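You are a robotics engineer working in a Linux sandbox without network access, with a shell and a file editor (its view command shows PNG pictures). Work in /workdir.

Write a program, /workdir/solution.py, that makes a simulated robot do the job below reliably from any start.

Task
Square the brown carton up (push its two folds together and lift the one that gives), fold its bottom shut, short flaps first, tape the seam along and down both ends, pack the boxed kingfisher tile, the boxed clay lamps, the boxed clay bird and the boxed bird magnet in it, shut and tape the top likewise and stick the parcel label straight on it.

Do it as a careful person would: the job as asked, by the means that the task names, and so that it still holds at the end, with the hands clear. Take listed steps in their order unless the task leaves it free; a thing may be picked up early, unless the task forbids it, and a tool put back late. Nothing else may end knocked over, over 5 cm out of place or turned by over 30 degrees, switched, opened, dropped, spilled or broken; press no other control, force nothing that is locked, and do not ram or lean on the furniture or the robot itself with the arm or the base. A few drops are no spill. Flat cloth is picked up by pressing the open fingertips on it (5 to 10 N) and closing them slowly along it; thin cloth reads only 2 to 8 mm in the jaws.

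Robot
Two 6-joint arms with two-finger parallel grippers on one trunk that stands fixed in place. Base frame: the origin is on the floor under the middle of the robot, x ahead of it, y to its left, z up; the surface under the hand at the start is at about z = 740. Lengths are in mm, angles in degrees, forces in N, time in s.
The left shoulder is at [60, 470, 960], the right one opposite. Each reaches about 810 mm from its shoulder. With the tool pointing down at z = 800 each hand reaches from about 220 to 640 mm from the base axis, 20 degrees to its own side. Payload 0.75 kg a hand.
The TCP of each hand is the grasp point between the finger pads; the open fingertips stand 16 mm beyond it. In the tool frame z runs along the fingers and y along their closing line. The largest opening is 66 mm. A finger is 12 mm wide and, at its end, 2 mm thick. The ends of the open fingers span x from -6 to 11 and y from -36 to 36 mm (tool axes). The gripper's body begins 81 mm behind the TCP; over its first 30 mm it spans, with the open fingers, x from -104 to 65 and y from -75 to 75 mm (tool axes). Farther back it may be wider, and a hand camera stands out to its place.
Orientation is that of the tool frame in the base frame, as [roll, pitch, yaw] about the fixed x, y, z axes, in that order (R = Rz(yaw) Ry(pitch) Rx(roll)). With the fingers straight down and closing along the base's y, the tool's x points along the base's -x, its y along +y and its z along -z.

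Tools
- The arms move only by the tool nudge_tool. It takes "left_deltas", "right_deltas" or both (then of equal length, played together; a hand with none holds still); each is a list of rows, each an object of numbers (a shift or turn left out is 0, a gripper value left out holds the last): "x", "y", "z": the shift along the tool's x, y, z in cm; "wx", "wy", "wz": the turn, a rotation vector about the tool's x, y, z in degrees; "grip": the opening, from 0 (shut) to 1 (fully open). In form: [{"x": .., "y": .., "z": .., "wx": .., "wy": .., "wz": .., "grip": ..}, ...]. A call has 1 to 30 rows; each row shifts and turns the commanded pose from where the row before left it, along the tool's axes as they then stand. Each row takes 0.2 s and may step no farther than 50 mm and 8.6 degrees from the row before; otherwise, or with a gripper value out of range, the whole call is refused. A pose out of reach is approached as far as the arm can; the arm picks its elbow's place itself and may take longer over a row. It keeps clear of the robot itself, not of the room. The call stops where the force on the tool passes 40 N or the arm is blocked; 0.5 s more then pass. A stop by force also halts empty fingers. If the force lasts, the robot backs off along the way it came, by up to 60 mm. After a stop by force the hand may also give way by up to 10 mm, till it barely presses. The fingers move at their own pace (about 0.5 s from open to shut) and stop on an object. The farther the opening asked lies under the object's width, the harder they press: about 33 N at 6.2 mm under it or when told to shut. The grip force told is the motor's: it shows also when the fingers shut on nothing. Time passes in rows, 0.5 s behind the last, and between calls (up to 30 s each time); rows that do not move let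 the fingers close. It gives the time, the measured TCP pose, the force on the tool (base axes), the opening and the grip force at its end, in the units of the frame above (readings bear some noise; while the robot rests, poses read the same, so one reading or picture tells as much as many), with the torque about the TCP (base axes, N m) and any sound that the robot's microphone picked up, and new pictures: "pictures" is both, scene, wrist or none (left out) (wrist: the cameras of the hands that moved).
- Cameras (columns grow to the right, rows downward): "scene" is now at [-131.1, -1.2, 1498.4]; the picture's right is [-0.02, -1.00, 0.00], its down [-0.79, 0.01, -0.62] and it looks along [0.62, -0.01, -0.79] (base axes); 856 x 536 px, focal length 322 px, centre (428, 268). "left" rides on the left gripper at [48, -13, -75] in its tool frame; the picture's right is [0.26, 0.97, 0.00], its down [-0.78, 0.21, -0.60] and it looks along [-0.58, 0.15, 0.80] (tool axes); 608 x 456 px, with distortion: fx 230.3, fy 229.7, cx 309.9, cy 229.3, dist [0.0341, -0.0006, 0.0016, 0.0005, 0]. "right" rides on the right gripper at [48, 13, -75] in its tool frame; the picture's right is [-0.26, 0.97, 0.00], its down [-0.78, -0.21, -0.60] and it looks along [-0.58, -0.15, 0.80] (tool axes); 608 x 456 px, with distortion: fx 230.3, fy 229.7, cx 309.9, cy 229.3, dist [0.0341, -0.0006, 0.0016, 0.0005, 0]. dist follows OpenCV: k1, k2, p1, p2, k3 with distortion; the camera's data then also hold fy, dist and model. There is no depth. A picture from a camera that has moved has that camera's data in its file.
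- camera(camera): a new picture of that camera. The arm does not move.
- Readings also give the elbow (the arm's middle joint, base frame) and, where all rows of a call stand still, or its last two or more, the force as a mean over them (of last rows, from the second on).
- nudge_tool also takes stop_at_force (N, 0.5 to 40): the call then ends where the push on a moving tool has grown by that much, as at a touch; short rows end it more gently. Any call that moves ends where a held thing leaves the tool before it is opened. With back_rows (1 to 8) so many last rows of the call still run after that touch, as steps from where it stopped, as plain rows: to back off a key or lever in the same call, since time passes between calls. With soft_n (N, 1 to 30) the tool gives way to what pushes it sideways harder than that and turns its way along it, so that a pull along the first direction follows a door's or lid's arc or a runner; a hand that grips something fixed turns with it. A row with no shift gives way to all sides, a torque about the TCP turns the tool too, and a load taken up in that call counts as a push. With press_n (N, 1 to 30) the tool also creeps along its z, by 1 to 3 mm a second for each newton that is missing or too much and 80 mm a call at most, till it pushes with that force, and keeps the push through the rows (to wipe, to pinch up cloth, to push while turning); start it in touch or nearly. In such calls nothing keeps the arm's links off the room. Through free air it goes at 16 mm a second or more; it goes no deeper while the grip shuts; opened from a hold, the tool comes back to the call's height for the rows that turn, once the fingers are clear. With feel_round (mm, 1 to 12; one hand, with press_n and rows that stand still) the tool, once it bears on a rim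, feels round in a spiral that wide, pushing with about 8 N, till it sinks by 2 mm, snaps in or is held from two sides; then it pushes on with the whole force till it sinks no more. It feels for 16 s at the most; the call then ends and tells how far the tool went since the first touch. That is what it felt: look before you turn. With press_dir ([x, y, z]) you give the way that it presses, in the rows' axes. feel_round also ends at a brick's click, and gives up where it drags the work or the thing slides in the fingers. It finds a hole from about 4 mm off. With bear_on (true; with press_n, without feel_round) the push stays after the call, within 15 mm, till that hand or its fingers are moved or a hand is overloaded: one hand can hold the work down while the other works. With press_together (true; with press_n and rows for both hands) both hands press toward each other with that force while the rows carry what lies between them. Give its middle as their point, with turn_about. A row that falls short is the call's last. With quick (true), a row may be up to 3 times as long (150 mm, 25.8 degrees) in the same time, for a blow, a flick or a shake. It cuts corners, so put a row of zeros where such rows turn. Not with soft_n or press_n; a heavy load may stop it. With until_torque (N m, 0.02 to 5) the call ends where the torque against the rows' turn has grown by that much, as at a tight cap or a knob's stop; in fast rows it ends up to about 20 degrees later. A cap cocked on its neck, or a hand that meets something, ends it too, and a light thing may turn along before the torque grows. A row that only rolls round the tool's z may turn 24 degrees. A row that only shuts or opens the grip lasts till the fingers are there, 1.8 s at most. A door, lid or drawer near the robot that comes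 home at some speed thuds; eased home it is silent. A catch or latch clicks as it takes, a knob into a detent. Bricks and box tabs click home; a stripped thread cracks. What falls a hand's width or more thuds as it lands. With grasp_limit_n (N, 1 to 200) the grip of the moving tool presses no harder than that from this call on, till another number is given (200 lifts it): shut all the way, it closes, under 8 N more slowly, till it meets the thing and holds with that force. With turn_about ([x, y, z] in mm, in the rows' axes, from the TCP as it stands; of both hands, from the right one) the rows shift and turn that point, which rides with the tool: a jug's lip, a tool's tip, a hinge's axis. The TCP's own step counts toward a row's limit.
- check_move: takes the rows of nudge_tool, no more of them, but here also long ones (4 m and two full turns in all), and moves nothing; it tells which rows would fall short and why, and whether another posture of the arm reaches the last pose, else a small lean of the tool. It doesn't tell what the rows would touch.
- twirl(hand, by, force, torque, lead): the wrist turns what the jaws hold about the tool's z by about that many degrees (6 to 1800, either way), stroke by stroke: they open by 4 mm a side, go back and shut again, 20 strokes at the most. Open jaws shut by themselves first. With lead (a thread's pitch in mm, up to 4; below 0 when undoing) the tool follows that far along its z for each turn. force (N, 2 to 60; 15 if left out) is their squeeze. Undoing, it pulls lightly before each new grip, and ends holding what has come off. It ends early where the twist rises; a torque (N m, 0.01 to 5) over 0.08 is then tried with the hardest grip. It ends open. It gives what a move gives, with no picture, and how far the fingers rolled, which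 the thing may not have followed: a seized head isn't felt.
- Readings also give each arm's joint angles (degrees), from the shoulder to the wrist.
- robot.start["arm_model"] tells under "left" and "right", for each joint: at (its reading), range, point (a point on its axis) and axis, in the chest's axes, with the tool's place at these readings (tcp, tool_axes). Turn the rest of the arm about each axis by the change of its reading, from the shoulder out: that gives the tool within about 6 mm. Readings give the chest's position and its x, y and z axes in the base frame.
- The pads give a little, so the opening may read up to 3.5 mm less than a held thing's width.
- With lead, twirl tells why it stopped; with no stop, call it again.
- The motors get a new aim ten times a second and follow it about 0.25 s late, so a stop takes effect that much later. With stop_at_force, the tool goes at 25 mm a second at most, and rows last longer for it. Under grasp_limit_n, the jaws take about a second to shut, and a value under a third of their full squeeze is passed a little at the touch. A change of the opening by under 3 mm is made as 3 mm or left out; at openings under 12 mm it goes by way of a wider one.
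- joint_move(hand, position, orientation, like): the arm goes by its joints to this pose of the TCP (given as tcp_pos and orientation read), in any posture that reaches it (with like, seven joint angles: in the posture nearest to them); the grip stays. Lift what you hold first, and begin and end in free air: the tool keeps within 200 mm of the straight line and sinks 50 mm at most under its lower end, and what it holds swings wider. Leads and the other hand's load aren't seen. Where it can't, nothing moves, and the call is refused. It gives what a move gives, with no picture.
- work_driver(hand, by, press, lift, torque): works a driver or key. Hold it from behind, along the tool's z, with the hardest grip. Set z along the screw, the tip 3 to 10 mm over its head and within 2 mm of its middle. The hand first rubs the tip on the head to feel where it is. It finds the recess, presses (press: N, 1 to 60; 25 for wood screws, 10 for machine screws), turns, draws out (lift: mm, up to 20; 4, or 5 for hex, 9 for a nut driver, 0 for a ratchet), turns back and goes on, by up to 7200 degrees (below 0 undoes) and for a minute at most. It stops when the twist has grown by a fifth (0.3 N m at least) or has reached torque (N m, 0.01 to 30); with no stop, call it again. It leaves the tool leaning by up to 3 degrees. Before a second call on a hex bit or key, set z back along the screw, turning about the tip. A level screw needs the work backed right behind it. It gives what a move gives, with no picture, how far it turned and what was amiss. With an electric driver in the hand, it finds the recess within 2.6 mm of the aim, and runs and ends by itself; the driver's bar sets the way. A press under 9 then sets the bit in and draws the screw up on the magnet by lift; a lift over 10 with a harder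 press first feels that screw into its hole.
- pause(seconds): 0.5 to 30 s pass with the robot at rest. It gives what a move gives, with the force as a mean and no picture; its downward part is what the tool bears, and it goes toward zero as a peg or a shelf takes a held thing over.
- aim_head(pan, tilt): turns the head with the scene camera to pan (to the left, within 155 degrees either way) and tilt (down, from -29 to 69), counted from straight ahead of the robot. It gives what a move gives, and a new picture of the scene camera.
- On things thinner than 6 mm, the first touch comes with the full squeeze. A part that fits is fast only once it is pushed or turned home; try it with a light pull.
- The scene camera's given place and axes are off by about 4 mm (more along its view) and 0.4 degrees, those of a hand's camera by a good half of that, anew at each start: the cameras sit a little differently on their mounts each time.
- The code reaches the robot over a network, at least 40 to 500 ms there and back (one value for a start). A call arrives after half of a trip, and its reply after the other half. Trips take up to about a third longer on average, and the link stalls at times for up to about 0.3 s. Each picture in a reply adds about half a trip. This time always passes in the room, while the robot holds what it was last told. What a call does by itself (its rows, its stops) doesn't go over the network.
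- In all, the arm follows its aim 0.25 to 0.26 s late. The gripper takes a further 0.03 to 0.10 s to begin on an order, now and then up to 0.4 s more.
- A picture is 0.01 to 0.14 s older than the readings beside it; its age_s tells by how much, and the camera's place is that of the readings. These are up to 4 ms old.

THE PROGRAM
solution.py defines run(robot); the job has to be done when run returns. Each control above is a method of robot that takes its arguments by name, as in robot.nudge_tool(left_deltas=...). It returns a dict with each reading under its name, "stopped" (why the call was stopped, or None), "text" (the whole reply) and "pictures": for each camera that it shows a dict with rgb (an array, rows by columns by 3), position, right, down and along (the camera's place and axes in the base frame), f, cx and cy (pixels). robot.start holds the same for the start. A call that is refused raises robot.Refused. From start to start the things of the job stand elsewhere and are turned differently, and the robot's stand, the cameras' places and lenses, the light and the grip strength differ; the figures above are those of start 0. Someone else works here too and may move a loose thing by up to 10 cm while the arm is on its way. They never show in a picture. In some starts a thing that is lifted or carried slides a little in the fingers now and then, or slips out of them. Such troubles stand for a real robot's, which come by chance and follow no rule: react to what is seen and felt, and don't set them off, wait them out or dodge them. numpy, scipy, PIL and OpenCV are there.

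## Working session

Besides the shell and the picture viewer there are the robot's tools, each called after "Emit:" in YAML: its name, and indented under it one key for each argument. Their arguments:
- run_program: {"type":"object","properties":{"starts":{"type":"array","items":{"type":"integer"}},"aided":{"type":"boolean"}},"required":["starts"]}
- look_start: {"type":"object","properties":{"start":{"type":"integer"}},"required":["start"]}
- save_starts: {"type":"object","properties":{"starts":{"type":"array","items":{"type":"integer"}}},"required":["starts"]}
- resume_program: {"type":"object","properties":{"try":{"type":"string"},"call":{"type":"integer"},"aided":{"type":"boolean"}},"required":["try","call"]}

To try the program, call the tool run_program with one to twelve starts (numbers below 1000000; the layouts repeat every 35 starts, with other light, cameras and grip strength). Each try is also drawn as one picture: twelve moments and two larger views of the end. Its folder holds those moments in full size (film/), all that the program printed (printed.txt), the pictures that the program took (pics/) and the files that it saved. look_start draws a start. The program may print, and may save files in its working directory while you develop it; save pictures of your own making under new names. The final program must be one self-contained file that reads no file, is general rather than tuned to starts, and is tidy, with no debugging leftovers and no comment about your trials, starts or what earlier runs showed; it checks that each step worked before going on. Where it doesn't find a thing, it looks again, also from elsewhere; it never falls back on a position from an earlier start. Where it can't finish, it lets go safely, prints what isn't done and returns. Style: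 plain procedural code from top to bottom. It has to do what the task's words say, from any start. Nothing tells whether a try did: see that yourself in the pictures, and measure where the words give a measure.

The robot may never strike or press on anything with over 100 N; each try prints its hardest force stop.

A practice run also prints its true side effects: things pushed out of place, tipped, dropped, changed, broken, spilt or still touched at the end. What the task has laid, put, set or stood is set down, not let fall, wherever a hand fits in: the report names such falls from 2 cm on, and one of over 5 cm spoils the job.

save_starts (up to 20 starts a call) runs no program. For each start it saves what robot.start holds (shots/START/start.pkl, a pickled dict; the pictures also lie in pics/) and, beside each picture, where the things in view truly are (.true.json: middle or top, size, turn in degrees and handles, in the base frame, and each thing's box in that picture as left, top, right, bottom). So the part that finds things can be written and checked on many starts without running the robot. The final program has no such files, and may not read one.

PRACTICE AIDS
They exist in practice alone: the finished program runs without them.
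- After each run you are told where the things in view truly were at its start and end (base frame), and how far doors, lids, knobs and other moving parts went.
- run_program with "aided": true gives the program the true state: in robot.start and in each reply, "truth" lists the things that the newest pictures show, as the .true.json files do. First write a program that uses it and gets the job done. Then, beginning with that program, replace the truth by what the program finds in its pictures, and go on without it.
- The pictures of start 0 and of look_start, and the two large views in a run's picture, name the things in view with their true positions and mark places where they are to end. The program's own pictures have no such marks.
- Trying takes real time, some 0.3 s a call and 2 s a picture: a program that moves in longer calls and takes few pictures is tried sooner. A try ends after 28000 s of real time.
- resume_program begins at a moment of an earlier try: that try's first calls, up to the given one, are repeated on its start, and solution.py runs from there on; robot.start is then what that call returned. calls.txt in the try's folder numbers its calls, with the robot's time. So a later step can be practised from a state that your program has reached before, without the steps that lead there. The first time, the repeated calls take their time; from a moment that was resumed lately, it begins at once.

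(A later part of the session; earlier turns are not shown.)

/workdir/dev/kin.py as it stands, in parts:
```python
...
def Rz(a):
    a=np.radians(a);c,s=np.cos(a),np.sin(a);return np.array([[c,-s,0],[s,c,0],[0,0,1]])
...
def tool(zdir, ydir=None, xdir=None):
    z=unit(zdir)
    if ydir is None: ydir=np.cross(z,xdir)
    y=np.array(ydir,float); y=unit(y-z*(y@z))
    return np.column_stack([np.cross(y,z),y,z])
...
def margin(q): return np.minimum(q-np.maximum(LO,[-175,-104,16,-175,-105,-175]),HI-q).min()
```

View /workdir/tmp/a.png

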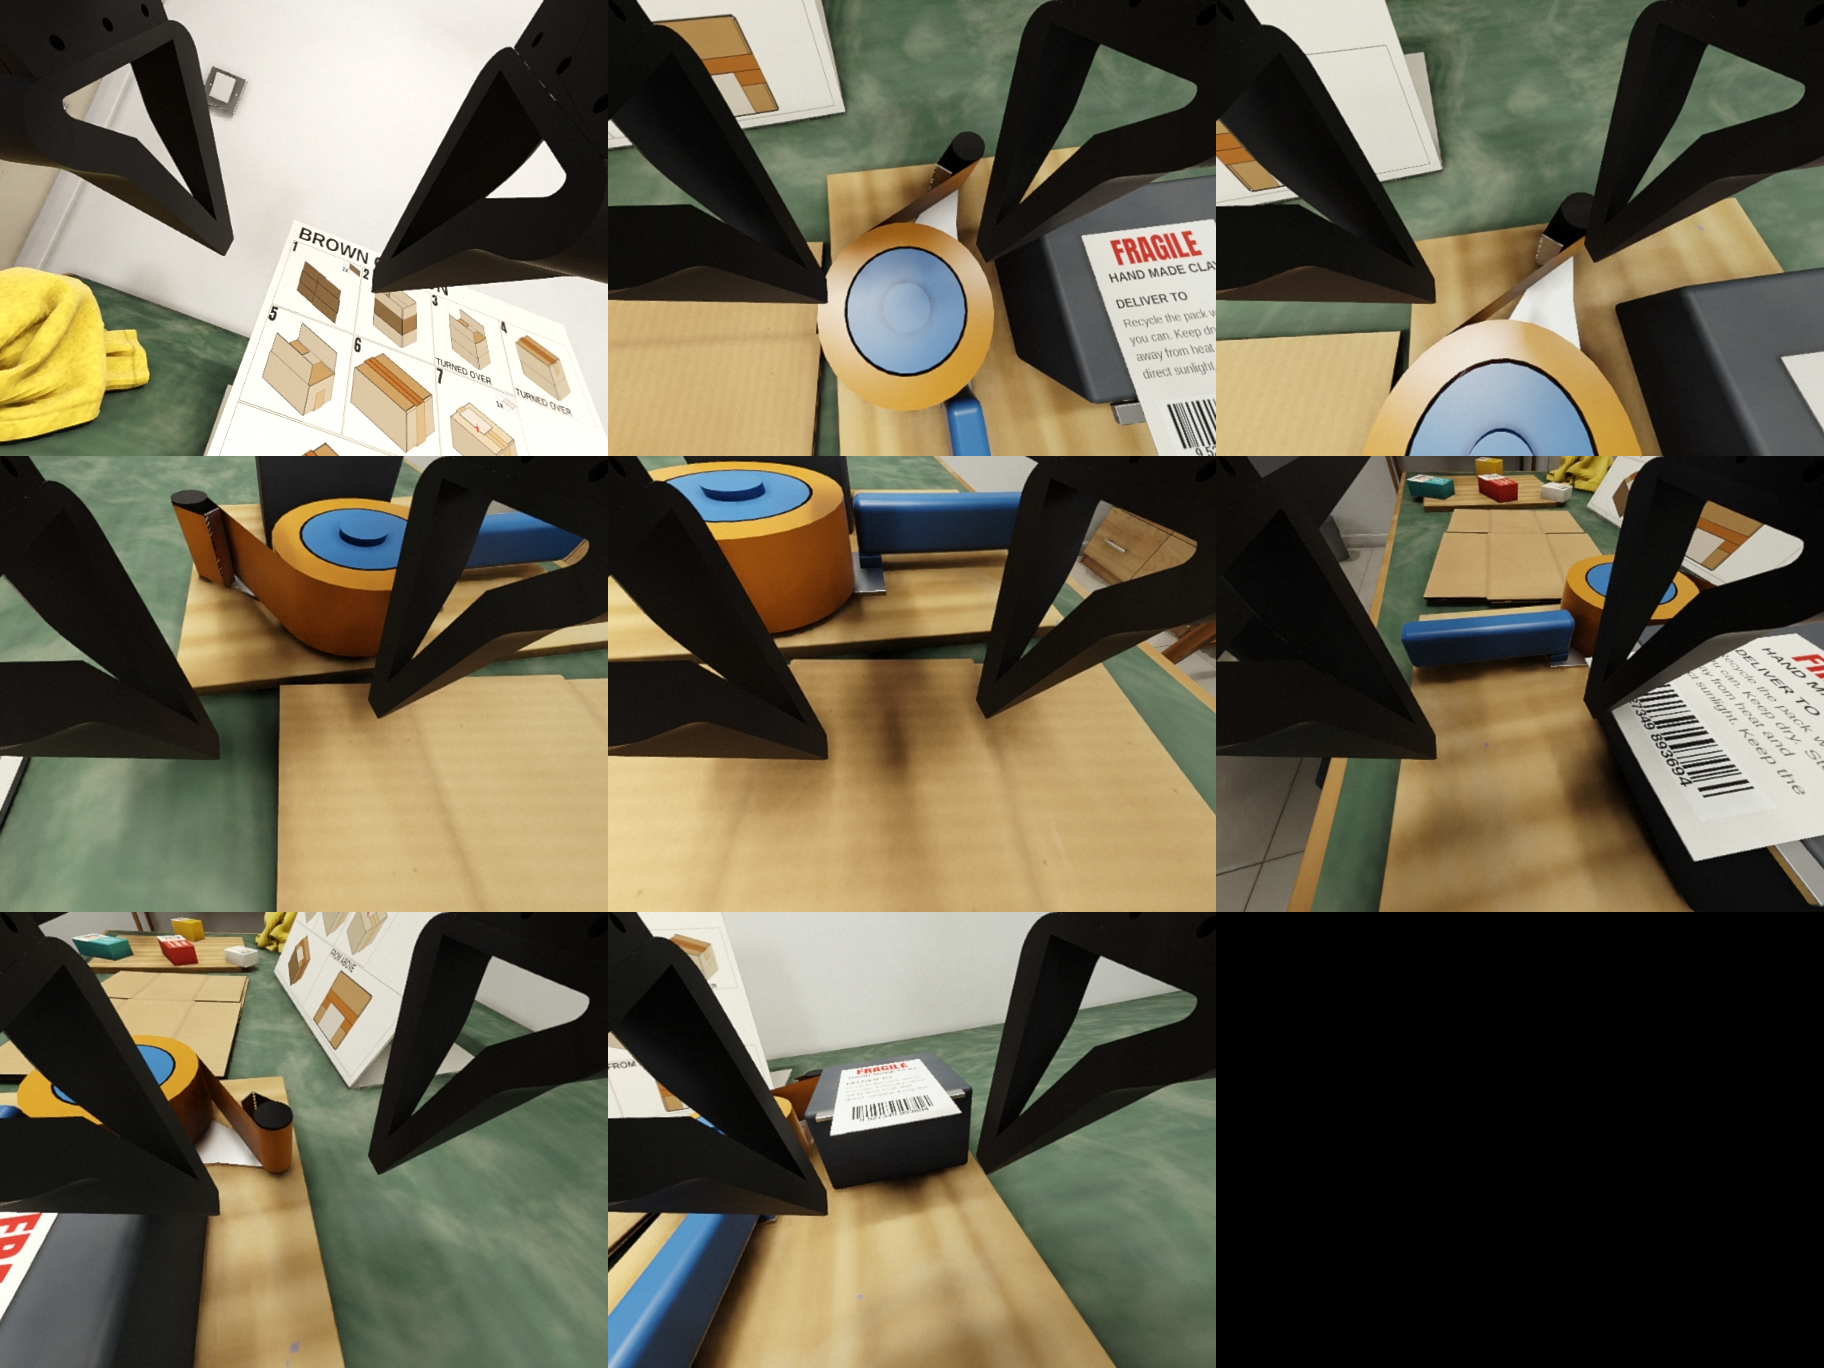

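```bash
cd /workdir; python3 -c "
import cv2,numpy as np,glob
def c(n,x,y,s=120,k=4,run='004_start5'):
    im=cv2.imread(f'runs/{run}/pics/{n}.png')[::-1,::-1]
    return cv2.resize(im[y:y+s,x:x+s],(480,480),interpolation=cv2.INTER_CUBIC)
g=lambda im:(255*(im/255.)**0.6).astype('uint8')
a=np.hstack([g(c('006_right',290,180)),g(c('011_right',150,25)),g(c('022_right',200,155))])
b=np.hstack([c('004_right',250,60,160,run='003_start5'),c('004_right',150,100,130,run='003_start5'),c('001_left',330,290,166)])
cv2.imwrite('tmp/a.png',np.vstack([a,b]))
"
```

```text
(no output)
```

View /workdir/tmp/a.png

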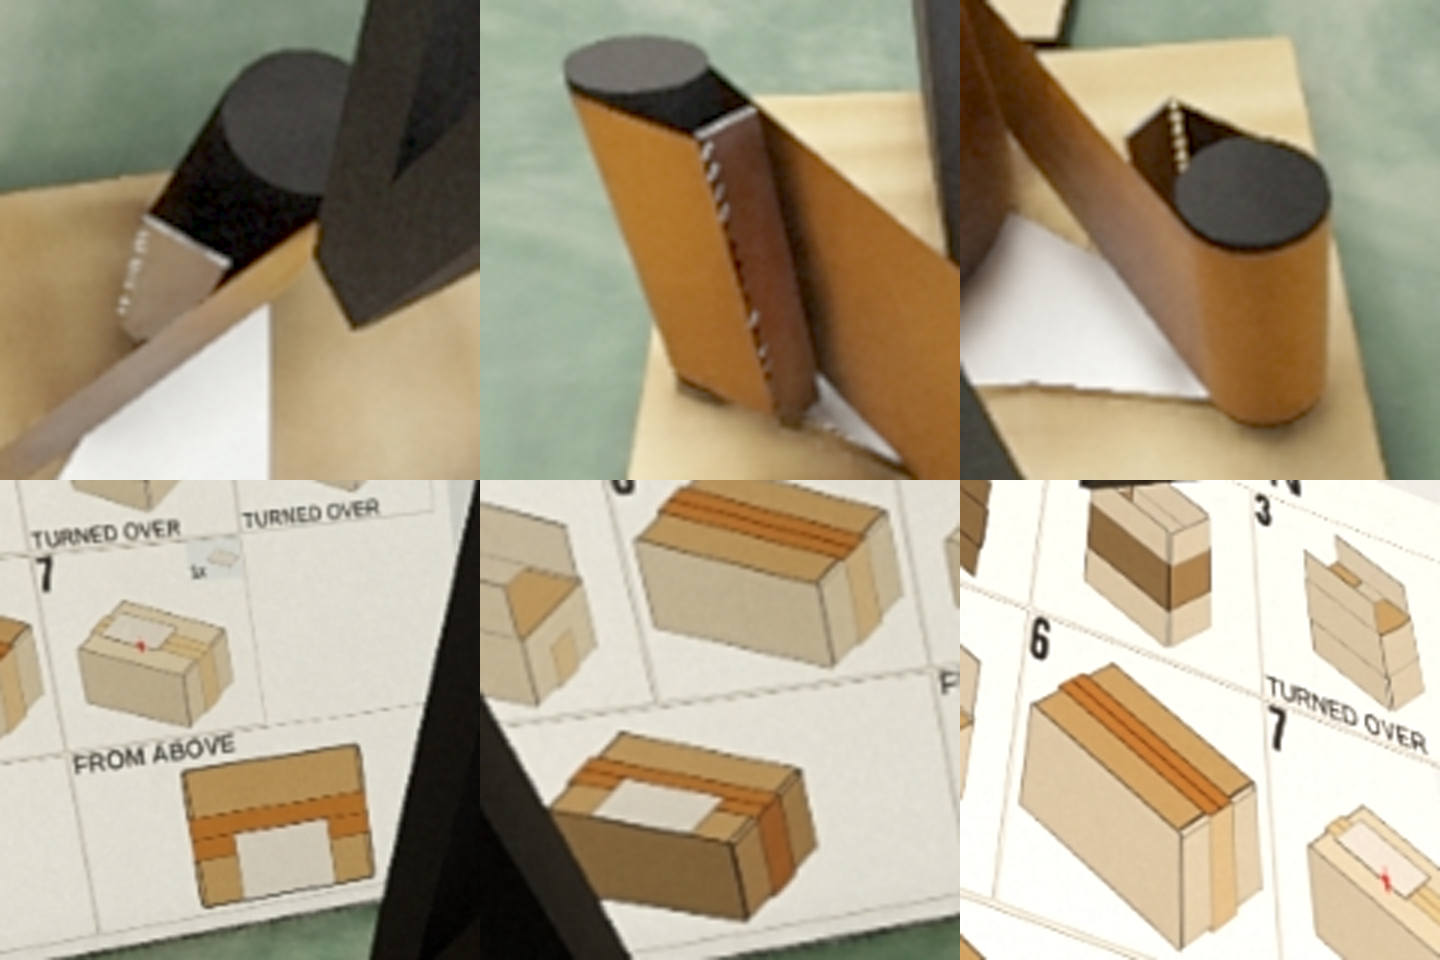

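```bash
cd /workdir; cat > dev/cam.py <<'EOF'
import numpy as np, json, cv2
from kin import *
def loadpic(path):
    c=json.load(open(path+'.json'))
    c={k:(np.array(v) if isinstance(v,list) else v) for k,v in c.items()}
    c['rgb']=cv2.imread(path+'.png')[:,:,::-1].copy()
    return c
def camR(c):
    M=np.column_stack([c['right'],c['down'],c['along']]);u,_,v=np.linalg.svd(M);return u@v
def proj(c,P,R=None,t=None):
    R=camR(c) if R is None else R;t=c['position'] if t is None else t
    q=(np.atleast_2d(P)-t)@R
    x,y=q[:,0]/q[:,2],q[:,1]/q[:,2]
    if 'dist' in c:
        k1,k2,p1,p2,k3=c['dist'];r=x*x+y*y;g=1+k1*r+k2*r*r+k3*r**3
        x,y=x*g+2*p1*x*y+p2*(r+2*x*x),y*g+p1*(r+2*y*y)+2*p2*x*y
    return np.column_stack([c['cx']+c['f']*x,c['cy']+c.get('fy',c['f'])*y])
def ray(c,uv,R=None):
    R=camR(c) if R is None else R
    uv=np.atleast_2d(uv).astype(float)
    x0,y0=(uv[:,0]-c['cx'])/c['f'],(uv[:,1]-c['cy'])/c.get('fy',c['f']);x,y=x0,y0
    if 'dist' in c:
        k1,k2,p1,p2,k3=c['dist']
        for _ in range(8):
            r=x*x+y*y;g=1+k1*r+k2*r*r+k3*r**3
            x,y=(x0-2*p1*x*y-p2*(r+2*x*x))/g,(y0-p1*(r+2*y*y)-2*p2*x*y)/g
    return np.column_stack([x,y,np.ones_like(x)])@R.T
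def onz(c,uv,z,R=None,t=None):
    t=c['position'] if t is None else t
    d=ray(c,uv,R);return t+d*((z-t[2])/d[:,2:3])
def corners(t):
    s=np.array(t['size'])/2
    return np.array([[a,b,d] for a in(-1,1) for b in(-1,1) for d in(-1,1)])*s@Rz(t['yaw']).T+t['centre']
EOF
cat > tmp/t.py <<'EOF'
import sys;sys.path.insert(0,'dev')
from cam import *
from scipy.optimize import least_squares
np.set_printoptions(precision=1,suppress=True,linewidth=200)
ims=[]
for s in range(0,12):
  for cn in ['left','scene']:
    c=loadpic(f'shots/{s}/pics/000_{cn}')
    T=[t for t in json.load(open(f'shots/{s}/pics/000_{cn}.true.json'))['things'] if 'box' in t and 'size' in t and (t['name'].startswith('boxed') or 'board' in t['name'] or 'label' in t['name'])]
    out=[]
    for t in T:
        uv=proj(c,corners(t));b=np.r_[uv.min(0),uv.max(0)]
        out.append(np.array(t['box'])-b)
    print(s,cn,*out)
    if cn=='left' and s<6:
        im=c['rgb'][:,:,::-1].copy()
        for t in T:
            uv=proj(c,corners(t)[[1,3,7,5]]);cv2.polylines(im,[(uv*16).astype(np.int32)],True,(255,0,255),1,cv2.LINE_AA,4)
        ims.append(im[:330,150:])
cv2.imwrite('tmp/a.png',np.vstack([np.hstack(ims[:3]),np.hstack(ims[3:])]))
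EOF
python3 tmp/t.py
```

```text
0 left [-9.4 -0.7 -9.6 -2.3] [ -8.8  -2.4 -10.5  -2.4] [-10.5  -1.6 -12.5 -15.3] [ -9.2  -2.1 -10.4  -2.4] [-11.1  -5.3 -13.1  -2.4]
0 scene [-1.7 -1.  -1.7 -1.2] [-1.   0.  -1.2 -0.9] [-1.9 -0.3 -2.  -0.9] [-1.7 -1.1 -2.  -1.4] [ 0.2 -3.6  1.  -3.1] [-1.3 -1.6 -1.3 -1. ]
1 left [ 6.3 -4.1  1.1 -4.3] [-1.3 -4.1  0.3 -5.5] [ 4.9 -6.9  4.4 -6.3] [ 3.7 -1.7  3.5 -1.8] [-1.6  1.7  3.2 -3.8]
1 scene [-2.9  1.3 -3.6  0.6] [-2.7  1.5 -2.4  0.3] [-2.3  0.7 -3.8  1.1] [-2.   1.4 -2.6  0.7] [ 13.9   1.3 -18.9 -17.7] [-2.3  1.1 -2.5 -0.1]
2 left [2.1 4.3 0.1 3.3] [-0.8  1.6 -0.3  0.4] [-0.7  3.5 -2.1  1.7] [-0.8  1.4 -1.3  1.3] [ 5.9  7.4 -1.5  1.6]
2 scene [1.5 1.4 0.3 1.3] [1.  0.9 0.5 1.2] [ 1.4  1.4 -0.3  0.7] [ 1.3  1.4 -0.1  0.1] [ 11.7   0.9  -7.7 -26.9] [1.8 1.4 0.2 0.5]
3 left [-17.9  27.5 -14.1  -2.9] [-15.4  -1.8 -12.  -16. ] [-13.   -1.8 -12.2  -1.6] [ -9.9  -0.7 -10.9  -1.6] [-15.4  29.4 -13.9  -0.1]
3 scene [-1.7  2.  -2.1  1.8] [-1.3  2.2 -1.5  1.9] [-1.7  2.  -2.3  1.7] [-1.9  1.5 -2.7  1. ] [-0.   2.9 -0.3  3.4] [-2.   1.4 -1.   2.3]
4 left [-9.8 -0.4 -9.9 -3. ] [-0.2  0.3 -1.4 -0.5] [-6.5 -5.4 -6.9 -6. ] [-3.7 -3.6 -8.  -5.4] [-9.9 -0.9 -9.  -4.5]
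4 scene [-0.5 -1.8 -0.3 -2.2] [-0.2 -1.6  0.  -2.7] [-0.8 -1.5 -1.  -2.8] [-0.2 -2.2 -0.6 -2.3] [ 0.9 -0.9  1.4 -1. ] [-0.9 -1.7  0.  -2. ]
5 left [ 1.  20.  -0.8  4.2] [-1.4  4.  -2.8  0.2] [-2.9  6.1 -8.6  3.8] [ 3.   1.3 -4.7  1.1] [-1.1  6.3 -4.6  4.1]
5 scene [ 2.2 -3.6  2.  -4.8] [ 2.5 -2.7  1.3 -4.3] [ 3.  -3.1  1.1 -4.8] [ 2.4 -2.6  1.4 -4. ] [ 1.6 -2.4  0.2 -2.3] [ 2.8 -0.2  2.  -4.9]
6 left [  5.9   8.5 -16.    8.2] [14.1  2.8 12.1  2. ] [24.4 25.6 20.   5.4] [7.5 5.2 5.6 2.2] [ 5.9 32.4 18.9  5.9]
6 scene [ 1.2  2.1 -0.   1.7] [ 1.1  0.9 -0.3  0.4] [ 1.3  1.1  0.2 -0.1] [0.8 1.6 0.3 1.1] [-2.8 -1.8 -2.5 -2.3] [ 2.4  0.8 -0.6  0.6]
7 left [  9.9 -14.7  16.9 -11.1] [ 24.9  -3.7  11.8 -20.6] [  7.2 -10.9   8.6  -8.3] [10.6 -2.4  9.5 -3.3] [ 7.1 -8.2 16.6 -6.6]
7 scene [ 0.9 -0.4  0.3  0.1] [ 2.6 -2.6 -0.1  2.8] [ 1.3  0.6 -0.2 -0.5] [ 0.8  1.5 -0.2 -0.2] [ 0.3  6.  -7.5  2. ] [ 1.4  1.1  0.4 -0.7]
8 left [ 6.1 11.9  7.4  9.9] [ 4.9 25.2 -0.2 13.4] [3.2 7.4 4.7 5.7] [8.5 8.3 5.6 7.5] [ 9.  25.2 -0.9  8.5]
8 scene [2.  1.2 1.5 0.7] [2.3 1.1 1.5 0.2] [2.3 1.4 1.  0.4] [2.4 1.9 0.9 1. ] [-0.2 -1.1 -0.2  0.1] [3.  1.9 1.  0.8]
9 left [ 2.  29.3  0.2  7.3] [1.3 8.7 0.2 6.4] [2.7 6.  1.7 2.8] [3.2 7.8 3.1 7.6] [ 1.9 14.3  1.   7.9]
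9 scene [ 0.3  0.6 -0.4  0.4] [1.  0.8 0.4 0.8] [1.1 1.3 0.1 0.9] [16.1  4.   0.3  0.1] [  2.6   1.7 -10.6  -6.2] [ 1.5  0.5 -0.5  0.7]
10 left [-3.  -5.2 -4.1 -6.3] [-6.7 -2.2 -6.7 -9.2] [-3.2 -5.5 -6.1 -6.8] [-2.3 -2.5 -3.1 -3.8] [-0.7 43.3 -8.5 -7. ]
10 scene [ 0.4  5.8 -0.1  1. ] [0.2 1.7 0.3 2.1] [ 0.6  1.6 -0.7  1.1] [0.5 2.1 0.5 1.8] [0.9 5.9 0.8 3.5] [-0.1  1.2  0.8  1.5] [2.1 6.2 0.  3.5]
11 left [-4.  -6.5 -5.  -7.6] [ -9.2  -6.7 -11.4  -9.1] [-7.2 -7.  -8.5 -7.9] [ -8.8  -9.5  -8.7 -10.6] [ -8.8 -11.4  -8.8  -7.8]
11 scene [1.  1.7 0.8 1.1] [ 1.2  2.6 -0.4  0.8] [1.1 1.8 0.4 1.8] [-0.   1.6  0.1  1.3] [-0.5  0.2  0.5  0.4] [ 1.8  1.5 -0.7  2.4]
```

View /workdir/tmp/a.png

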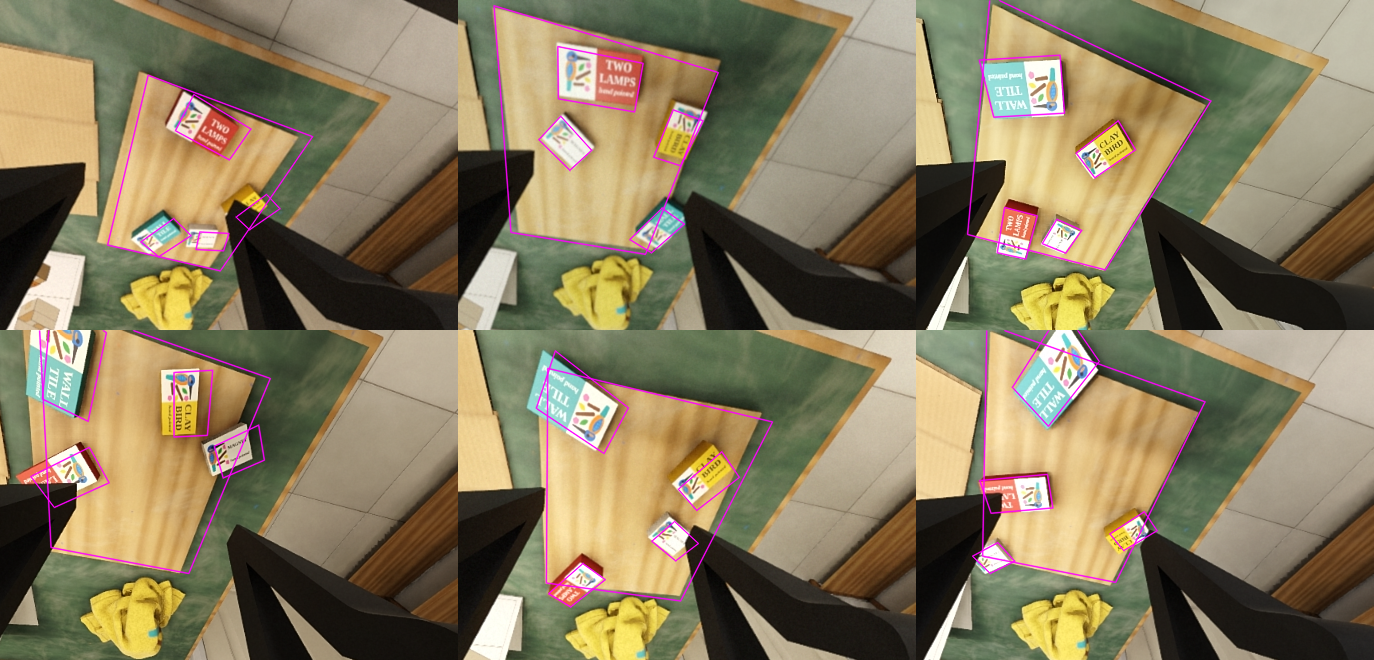

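```bash
cd /workdir; mkdir -p state; cat > dev/lib.py <<'EOF'
import pickle, os, time
from cam import *
np.set_printoptions(precision=1,suppress=True,linewidth=220)
HANDS=('left','right')
Z=np.array([0,0,1.]);X=np.array([1.,0,0]);Y=np.array([0,1.,0])
class St: pass
S=St()
def rv(R): return Rot.from_matrix(R).as_rotvec(degrees=True)
def Rv(v): return Rot.from_rotvec(v,degrees=True).as_matrix()
def begin(robot,resume=None):
    global RB
    RB=robot
    if resume:
        S.__dict__.update(pickle.load(open('/workdir/runs/%s/state_%d.pkl'%resume,'rb')))
        S.r=robot.start
    else:
        S.r=robot.start;S.n=0;S.T={}
        S.cmd={h:meas(h) for h in HANDS}
        for t in robot.start.get('truth',[]): S.T[t['name']]=t
def ck(name=''):
    d=dict(S.__dict__);d.pop('r')
    pickle.dump(d,open('state_%d.pkl'%S.n,'wb'));print('== CK',S.n,name,'t',S.r['time'])
def call(name,**k):
    r=getattr(RB,name)(**k);S.n+=1
    if 'left_tcp_pos' in r: S.r=r
    for t in r.get('truth',[]) or []: S.T[t['name']]=t
    return r
def meas(h): return np.array(S.r[h+'_tcp_pos']),Rof(S.r[h+'_orientation'])
def force(h): return np.array(S.r[h+'_contact_force'])
def joints(h): return q6(S.r[h+'_joint angles'])
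def move(left=None,right=None,v=150,w=38,grip=None,hold=2,q=False,**kw):
    W={h:(x if isinstance(x,list) else [x]) for h,x in (('left',left),('right',right)) if x is not None}
    m=max(len(x) for x in W.values());P={h:[] for h in W};cur=dict(S.cmd)
    for i in range(m):
        tg={}
        for h in W:
            p,R=W[h][min(i,len(W[h])-1)][:2]
            tg[h]=(cur[h][0] if p is None else np.array(p,float),cur[h][1] if R is None else R)
        n=int(max(max(1,np.ceil(np.linalg.norm(tg[h][0]-cur[h][0])/(v*.2)),np.ceil(np.linalg.norm(rv(cur[h][1].T@tg[h][1]))/(w*.2))) for h in W))
        for h in W:
            d=rv(cur[h][1].T@tg[h][1])
            for k in range(1,n+1): P[h].append((cur[h][0]+(tg[h][0]-cur[h][0])*k/n,cur[h][1]@Rv(d*k/n)))
            cur[h]=tg[h]
    for h in W:
        for p,R in P[h]:
            s=ik(h,p,R)
            if s is None or max(margin(x) for x in s)<0: raise RuntimeError('unreachable %s %s %s %s'%(h,p,eul(R),s))
        P[h]+=[P[h][-1]]*hold
    N=len(P[h])
    for a in range(0,N,30):
        rows={}
        for h in W:
            p0,R0=S.cmd[h];L=[]
            for p,R in P[h][a:a+30]:
                d=R0.T@(p-p0)/10;t=rv(R0.T@R)
                L.append({k:round(float(x),5) for k,x in zip(('x','y','z','wx','wy','wz'),np.r_[d,t])});p0,R0=p,R
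            if grip and h in grip and a==0: L[0]['grip']=float(grip[h])
            rows[h+'_deltas']=L;S.cmd[h]=(p0,R0)
        k=dict(kw)
        if a+30<N: k.pop('pictures',None)
        r=call('nudge_tool',**rows,**k)
        extra=[l for l in r['text'].split('\n') if not l.startswith(('time','left','right','chest','head'))]
        if extra and not r['stopped']: print('   TEXT',extra)
        if r['stopped']:
            for h in W: S.cmd[h]=meas(h)
            break
    if not q:
        for h in W: print('%3d'%S.n,h[0],'at',meas(h)[0],'err',meas(h)[0]-S.cmd[h][0],'F',force(h),'g',r[h+'_grip_width'],(r['stopped'] or '')[:110])
    return r
def place(left=None,right=None,tol=1.5,n=3,**kw):
    W={h:x for h,x in (('left',left),('right',right)) if x is not None}
    q=kw.pop('q',False)
    r=move(**W,q=True,**kw);kw.pop('grip',None)
    W={h:(x[-1] if isinstance(x,list) else x) for h,x in W.items()}
    for i in range(n):
        if r['stopped']: break
        U={h:(S.cmd[h][0]+np.array(W[h][0])-meas(h)[0],W[h][1]@meas(h)[1].T@S.cmd[h][1]) for h in W if np.linalg.norm(meas(h)[0]-W[h][0])>tol}
        if not U: break
        r=move(**U,q=True,**kw)
    if not q:
        for h in W: print('%3d'%S.n,h[0],'placed',meas(h)[0],'off',meas(h)[0]-W[h][0],'err',meas(h)[0]-S.cmd[h][0],'F',force(h),(r['stopped'] or '')[:110])
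    return r
def shift(h,d): return (S.cmd[h][0]+np.array(d,float),S.cmd[h][1])
def look(cam='scene',show=True):
    r=call('camera',camera=cam)
    if show:
        T=r.get('truth',[]) or []
        print('%3d'%S.n,'LOOK',cam,'; '.join('%s %s'%(t['name'].replace('brown carton','c').replace(' bottom flap','B').replace(' top flap','T'),t['now']) for t in sorted(T,key=lambda t:t['name']) if 'now' in t),[(t['centre'],t['yaw'],t['tilt']) for t in T if t['name']=='brown carton'])
    return r['pictures'][cam]
def grip(h,g,**kw):
    r=call('nudge_tool',**{h+'_deltas':[{'grip':float(g)},{},{}]},**kw)
    print('%3d'%S.n,h[0],'grip',r[h+'_grip_width'],r[h+'_finger_force'],r['stopped'] or '')
    if r['stopped']: S.cmd[h]=meas(h)
    return r
EOF
cat > dev/sheet.py <<'EOF'
import sys,glob,cv2,numpy as np,os
# usage: sheet.py run pattern cols scale [x0 y0 x1 y1] ; env FROM/TO/ONLY pick pictures
run,pat,cols,sc=sys.argv[1],sys.argv[2],int(sys.argv[3]),float(sys.argv[4])
d=sorted(glob.glob('/workdir/runs/'+run+'*'))[-1]
fs=sorted(f for f in glob.glob(d+'/pics/*'+pat+'*.png'))
num=lambda f:int(os.path.basename(f).split('_')[0])
fs=[f for f in fs if int(os.environ.get('FROM',1))<=num(f)<=int(os.environ.get('TO',1e9))]
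if 'ONLY' in os.environ: fs=[fs[int(i)] for i in os.environ['ONLY'].split(',')]
ims=[]
for f in fs:
    im=cv2.imread(f)
    if 'scene' not in f and 'NOFLIP' not in os.environ: im=im[::-1,::-1]
    if len(sys.argv)>5:
        x0,y0,x1,y1=map(int,sys.argv[5:9]);im=im[y0:y1,x0:x1]
    im=cv2.resize(im,None,fx=sc,fy=sc,interpolation=cv2.INTER_AREA if sc<1 else cv2.INTER_CUBIC)
    if 'GAMMA' in os.environ: im=(255*(im/255.)**float(os.environ['GAMMA'])).astype('uint8')
    cv2.putText(im,os.path.basename(f)[:-4],(3,14),0,0.5,(0,0,255),2);ims.append(im)
H=max(i.shape[0] for i in ims);W=max(i.shape[1] for i in ims)
ims=[cv2.copyMakeBorder(i,0,H-i.shape[0],0,W-i.shape[1],cv2.BORDER_CONSTANT) for i in ims]
while len(ims)%cols: ims.append(ims[0]*0)
cv2.imwrite('/workdir/tmp/a.png',np.vstack([np.hstack(ims[i:i+cols]) for i in range(0,len(ims),cols)]))
print(d,len(fs))
EOF
cat > solution.py <<'EOF'
import sys; sys.path.insert(0,'/workdir/dev')
from lib import *
def run(robot):
    begin(robot)
    c=S.T['brown carton'];C=np.array(c['centre']);C[2]=740
    e=Rz(c['yaw'])@X;a=np.cross(Z,e)
    print(C,e,a)
    call('aim_head',pan=0,tilt=50)
    # gripper portraits
    move(left=([380,330,1000],tool(-Z,Y)),right=([300,-100,1100],tool(-Z,Y)))
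    place(left=([330,60,1150],tool([0,-1,0],-X)),right=([330,-190,1100],tool([0,1,0.1],X)))
    look('right',False);look('scene',False)
    place(left=([330,60,1150],tool([0,-1,0],Z)))
    look('right',False);look('scene',False)
    RL=tool(-Z+e*.3,a);RR=tool(-Z-e*.3,-a)
    pl=C-e*118;pr=C+e*268
    move(left=(pl+Z*250,RL),right=(pr+Z*250,RR))
    place(left=(pl+Z*45,RL),right=(pr+Z*45,RR))
    look()
    move(left=shift('left',-Z*50),v=25,stop_at_force=6)
    move(right=shift('right',-Z*50),v=25,stop_at_force=6)
    look('left',False);look('right',False)
    ck('down')
    for i in range(8):
        move(left=shift('left',e*2),right=shift('right',-e*6),v=25)
    look()
    for i in range(4):
        move(right=shift('right',Z*10-e*2),v=25)
    look()
EOF
```

```text
(no output)
```

Emit:
run_program:
  starts: [1]
  aided: true

```text
start 1: the program crashed; ended at 20 s after 13 calls; force stops 0; side effects: none; picture: runs/005_start1/film.png
truly, at the start (base frame, mm): brown carton middle [426.0, 110.0, 742.0], turned -88.0 degrees; boxed kingfisher tile middle [507.0, 516.0, 765.0], turned 157.0 degrees; brown carton inside top [382.0, 109.0, 818.0], turned -88.0 degrees; boxed clay lamps middle [310.0, 370.0, 767.0], turned 96.0 degrees; boxed clay bird middle [347.0, 485.0, 770.0], turned -3.0 degrees; boxed bird magnet middle [396.0, 339.0, 763.0], turned 55.0 degrees; parcel label middle [429.0, -378.0, 827.0], turned -92.0 degrees; brown carton back bottom flap middle [343.0, -43.0, 751.0], turned to 0.0 degrees (shut 90.0, open 0.0); brown carton back wall middle [432.0, -40.0, 751.0], turned to 178.0 degrees (shut 90.0, open 0.0); brown carton front bottom flap middle [338.0, 107.0, 742.0], turned to 0.0 degrees (shut 90.0, open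 0.0); brown carton left bottom flap middle [340.0, 137.0, 748.0], turned to 0.0 degrees (shut 90.0, open 0.0); brown carton left wall middle [425.0, 140.0, 748.0], turned to 2.0 degrees (shut 90.0, open 0.0); brown carton back top flap middle [521.0, -36.0, 751.0], turned to 0.0 degrees (shut 90.0, open 0.0); brown carton front top flap middle [515.0, 114.0, 742.0], turned to 0.0 degrees (shut 90.0, open 0.0); brown carton left top flap middle [510.0, 144.0, 748.0], turned to 0.0 degrees (shut 90.0, open 0.0); order ware board middle [430.0, 384.0, 746.0], turned -88.0 degrees
truly, at the end (base frame, mm): brown carton middle [426.0, 110.0, 742.0], turned -88.0 degrees; boxed kingfisher tile middle [507.0, 516.0, 765.0], turned 157.0 degrees; brown carton inside top [382.0, 109.0, 818.0], turned -88.0 degrees; boxed clay lamps middle [310.0, 370.0, 767.0], turned 96.0 degrees; boxed clay bird middle [347.0, 485.0, 770.0], turned -3.0 degrees; boxed bird magnet middle [396.0, 339.0, 763.0], turned 55.0 degrees; parcel label middle [429.0, -378.0, 827.0], turned -92.0 degrees; brown carton back wall middle [432.0, -40.0, 751.0], turned to 178.0 degrees (shut 90.0, open 0.0); brown carton back bottom flap middle [343.0, -43.0, 751.0], turned to 0.0 degrees (shut 90.0, open 0.0); brown carton back top flap middle [521.0, -36.0, 751.0], turned to 0.0 degrees (shut 90.0, open 0.0); blue tape gun middle [427.0, -245.0, 781.0], turned -2.0 degrees; brown carton front bottom flap middle [338.0, 107.0, 742.0], turned to 0.0 degrees (shut 90.0, open 0.0); brown carton left wall middle [425.0, 140.0, 748.0], turned to 2.0 degrees (shut 90.0, open 0.0); brown carton front top flap middle [515.0, 114.0, 742.0], turned to 0.0 degrees (shut 90.0, open 0.0); brown carton left bottom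 flap middle [340.0, 137.0, 748.0], turned to 0.0 degrees (shut 90.0, open 0.0); brown carton left top flap middle [510.0, 144.0, 748.0], turned to 0.0 degrees (shut 90.0, open 0.0)
truly, parts that move: brown carton back bottom flap turns from 90 (shut) to 0 (open) degrees: 0 at the start, 0 to 0 on the way, 0 at the end; brown carton back wall turns from 90 (shut) to 0 (open) degrees: 178 at the start, 178 to 178 on the way, 178 at the end; brown carton front bottom flap turns from 90 (shut) to 0 (open) degrees: 0 at the start, 0 to 0 on the way, 0 at the end; brown carton left bottom flap turns from 90 (shut) to 0 (open) degrees: 0 at the start, 0 to 0 on the way, 0 at the end; brown carton left wall turns from 90 (shut) to 0 (open) degrees: 2 at the start, 2 to 2 on the way, 2 at the end; brown carton back top flap turns from 90 (shut) to 0 (open) degrees: 0 at the start, 0 to 0 on the way, 0 at the end; brown carton front top flap turns from 90 (shut) to 0 (open) degrees: 0 at the start, 0 to 0 on the way, 0 at the end; brown carton left top flap turns from 90 (shut) to 0 (open) degrees: 0 at the start, 0 to 0 on the way, 0 at the end
[426. 110. 740.] [ 0. -1.  0.] [ 1.  0. -0.]
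  2 l at [376.5 331.9 999.6] err [-3.5  1.9 -0.4] F [-3.5  1.5 -1.8] g 66.0 
  2 r at [ 302.5  -97.2 1089.8] err [  2.5   2.8 -10.2] F [3.7 5.9 1.8] g 66.0 
  5 l placed [ 330.3   59.2 1149.5] off [ 0.3 -0.8 -0.5] err [  3.   -4.1 -10.7] F [ 3.9 -3.2  0.7] 
  5 r placed [ 328.8 -189.3 1100.4] off [-1.2  0.7  0.4] err [ 0.2 -2.6 -4.6] F [-0.1 -0.5 -1.2] 
  9 l placed [ 329.    60.5 1150.6] off [-1.   0.5  0.6] err [-1.2 -0.4 -1. ] F [-1.5  0.8  0.6] 
 12 l at [ 351.3   88.4 1112.3] err [ -70.6 -139.5  122.3] F [ 4.5 -3.3 -0.5] g 66.0 
 12 r at [ 352.8 -182.4 1079.5] err [-82.6 -24.6  89.5] F [ 3.9  0.7 -1.3] g 66.0 
Traceback (most recent call last):
  File "solution.py", line 18, in run
    place(left=(pl+Z*45,RL),right=(pr+Z*45,RR))
    ~~~~~^^^^^^^^^^^^^^^^^^^^^^^^^^^^^^^^^^^^^^
  File "/workdir/dev/lib.py", line 79, in place
    r=move(**U,q=True,**kw)
  File "/workdir/dev/lib.py", line 47, in move
    if s is None or max(margin(x) for x in s)<0: raise RuntimeError('unreachable %s %s %s %s'%(h,p,eul(R),s))
                                                 ^^^^^^^^^^^^^^^^^^^^^^^^^^^^^^^^^^^^^^^^^^^^^^^^^^^^^^^^^^^^
RuntimeError: unreachable left [425.1 402.5 602.5] [-151.   -23.   122.1] [array([  8.7,  71.5,  70.3,   3.5,  74.5, -45.2]), array([   8.7,   71.5,   70.3, -176.5,  -74.5,  134.8])]
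```

```bash
cd /workdir; GAMMA=0.5 python3 dev/sheet.py 005 '' 2 1.0
```

```text
/workdir/runs/005_start1 5
```

View /workdir/tmp/a.png

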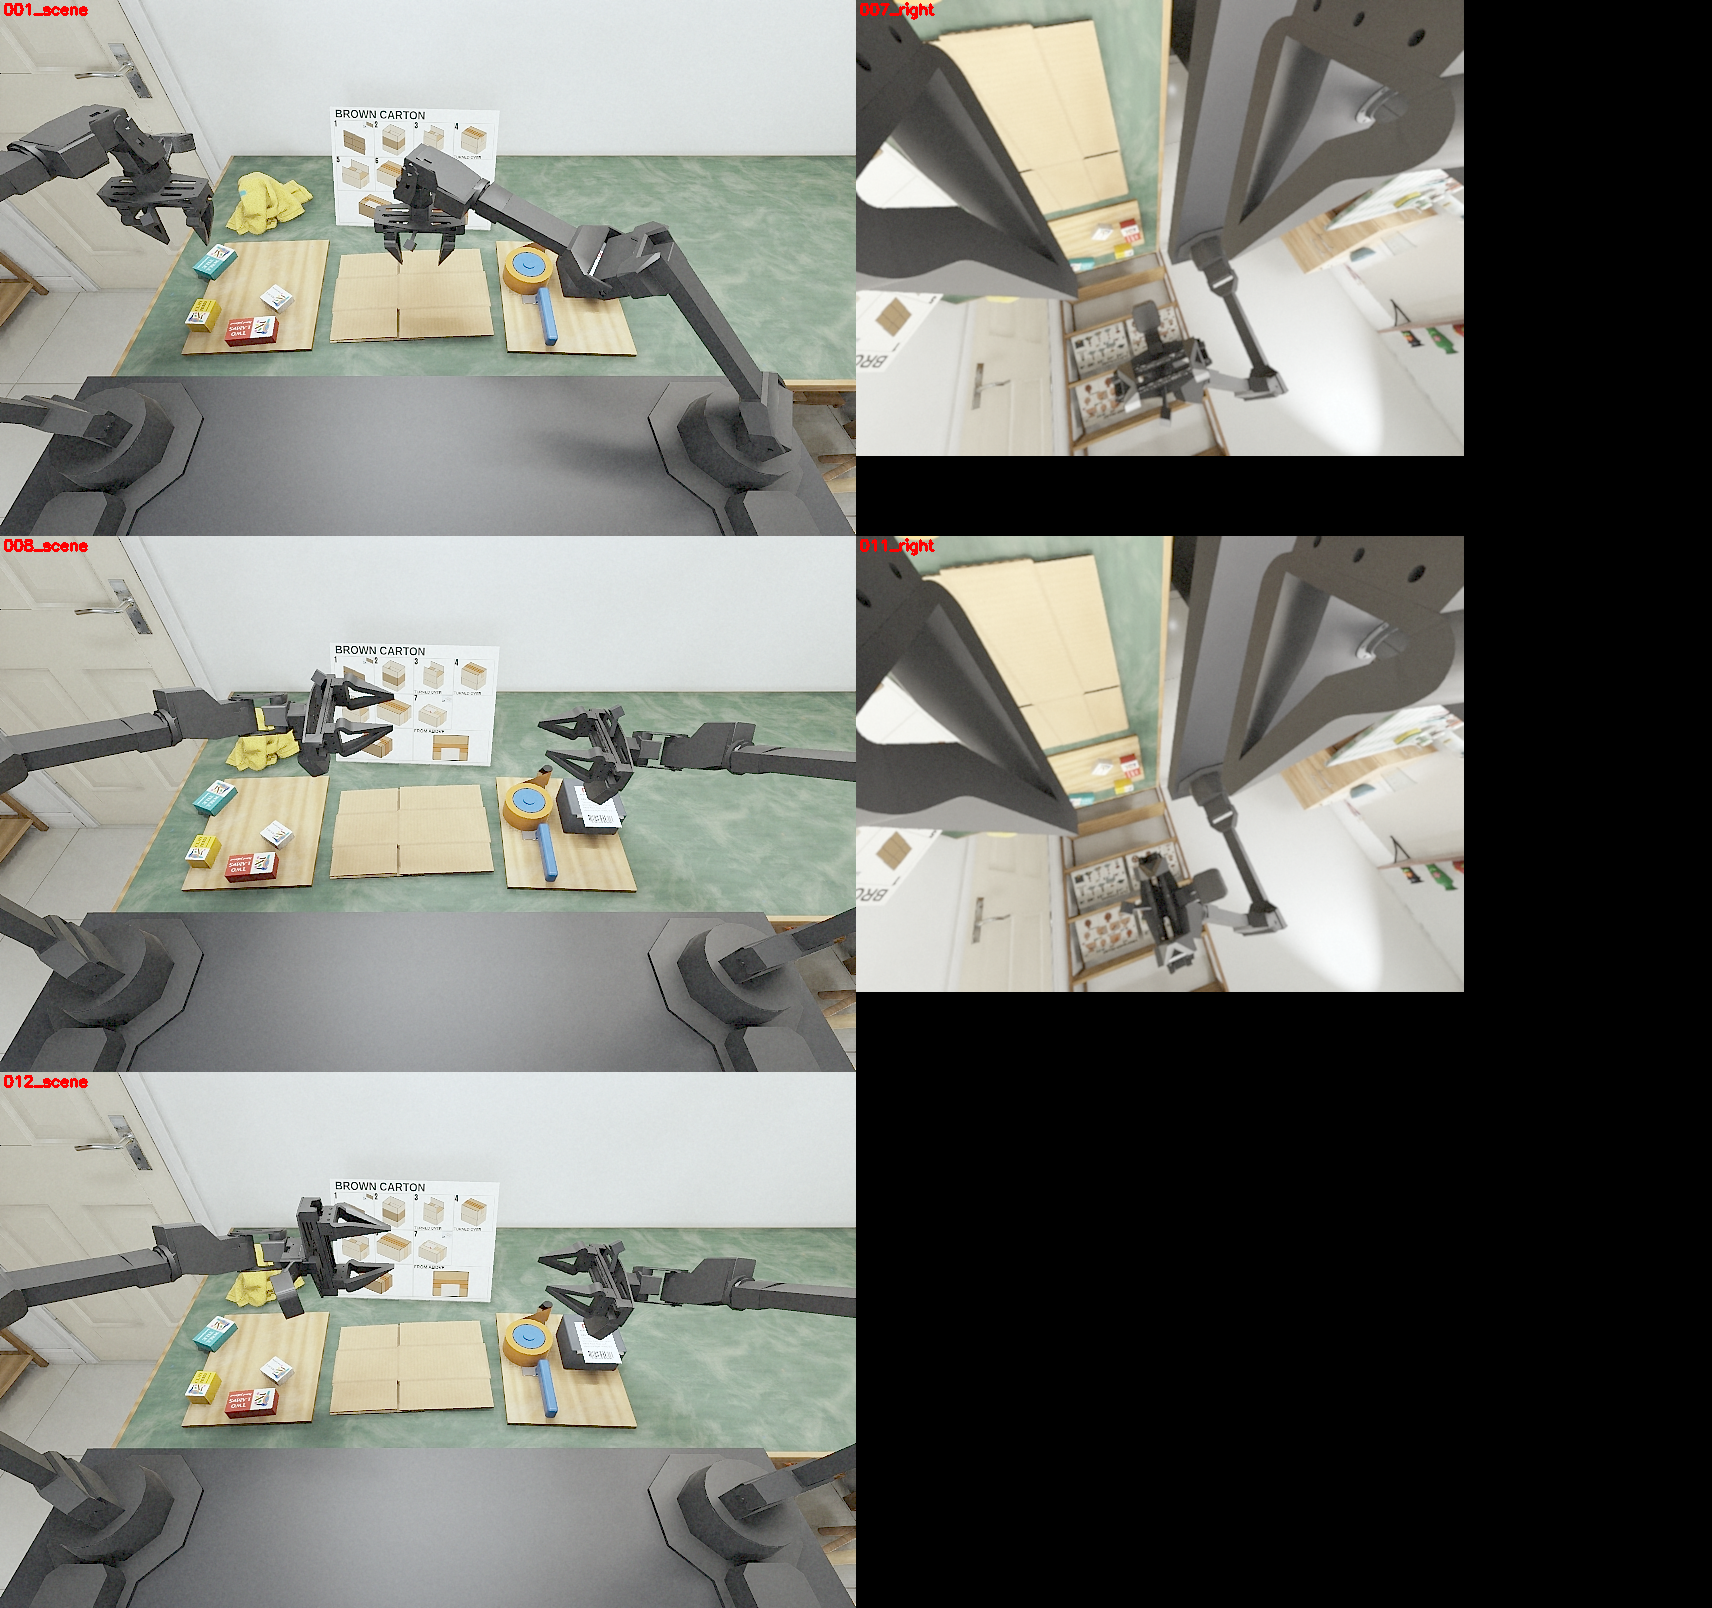

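```bash
cd /workdir; python3 - <<'EOF'
import re
s=open('dev/lib.py').read()
s=s.replace('''def move(left=None,right=None,v=150,w=38,grip=None,hold=2,q=False,**kw):''','''def near(h,p,R,q0):
    s=ik(h,p,R)
    if s is None: return None
    s=[q0+(x-q0+180)%360-180 for x in s]
    return min(s,key=lambda x:np.abs(x-q0).sum())
def best(h,p,R,q0):
    s=[x for x in ik(h,p,R) or [] if margin(x)>0]
    if not s: raise RuntimeError('unreachable %s %s %s %s'%(h,p,eul(R),ik(h,p,R)))
    return min(s,key=lambda x:np.abs(x-q0).sum()+(200 if x[4]<0 else 0))
def jpath(h,p,R):
    q0=near(h,*S.cmd[h],joints(h));q1=best(h,p,R,q0)
    n=1
    while True:
        P=[fk(h,q0+(q1-q0)*k/n) for k in range(n+1)]
        if all(np.linalg.norm(a[0]-b[0])<45 and np.linalg.norm(rv(a[1].T@b[1]))<7.5 for a,b in zip(P,P[1:])) and np.abs(q1-q0).max()/n<10: return P[1:]
        n+=1
def jmove(left=None,right=None,**kw):
    return move(**{h:jpath(h,np.array(x[0],float),x[1]) for h,x in (('left',left),('right',right)) if x is not None},v=240,w=40,**kw)
def move(left=None,right=None,v=150,w=38,grip=None,hold=2,q=False,**kw):''')
s=s.replace('''        for p,R in P[h]:
            s=ik(h,p,R)
            if s is None or max(margin(x) for x in s)<0: raise RuntimeError('unreachable %s %s %s %s'%(h,p,eul(R),s))
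''','''        s=joints(h)
        for p,R in P[h]:
            s=near(h,p,R,s)
            if s is None or margin(s)<-2: raise RuntimeError('unreachable %s %s %s %s'%(h,p,eul(R),s))
''')
s=s.replace('''        if extra and not r['stopped']: print('   TEXT',extra)
''','''        if extra and not r['stopped']: print('   TEXT',extra)
        if not r['stopped'] and any(np.linalg.norm(meas(h)[0]-S.cmd[h][0])>45 for h in W): print(r['text']);raise RuntimeError('short')
''')
open('dev/lib.py','w').write(s)
s=open('solution.py').read()
a=s.index("    # gripper portraits");b=s.index("    RL=")
s=s[:a]+s[b:]
s=s.replace("move(left=(pl+Z*250","jmove(left=(pl+Z*250")
open('solution.py','w').write(s)
EOF
cat > tmp/t.py <<'EOF'
import sys;sys.path.insert(0,'dev')
from cam import *
np.set_printoptions(precision=1,suppress=True)
c=loadpic('runs/005_start1/pics/001_scene')
for z in (820,833,850): print(onz(c,[[88,377],[763,377]],z))
print(onz(c,[[332,226],[493,230],[800,380],[120,375],[232,157]],740))
EOF
python3 tmp/t.py
```

```text
[[ 179.5  621.2  820. ]
 [ 182.1 -610.6  820. ]]
[[ 173.6  609.3  833. ]
 [ 176.1 -598.9  833. ]]
[[ 165.9  593.8  850. ]
 [ 168.3 -583.7  850. ]]
[[ 657.1  266.1  740. ]
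 [ 642.4 -175.7  740. ]
 [ 212.3 -753.9  740. ]
 [ 220.2  631.   740. ]
 [ 980.   645.1  740. ]]
```

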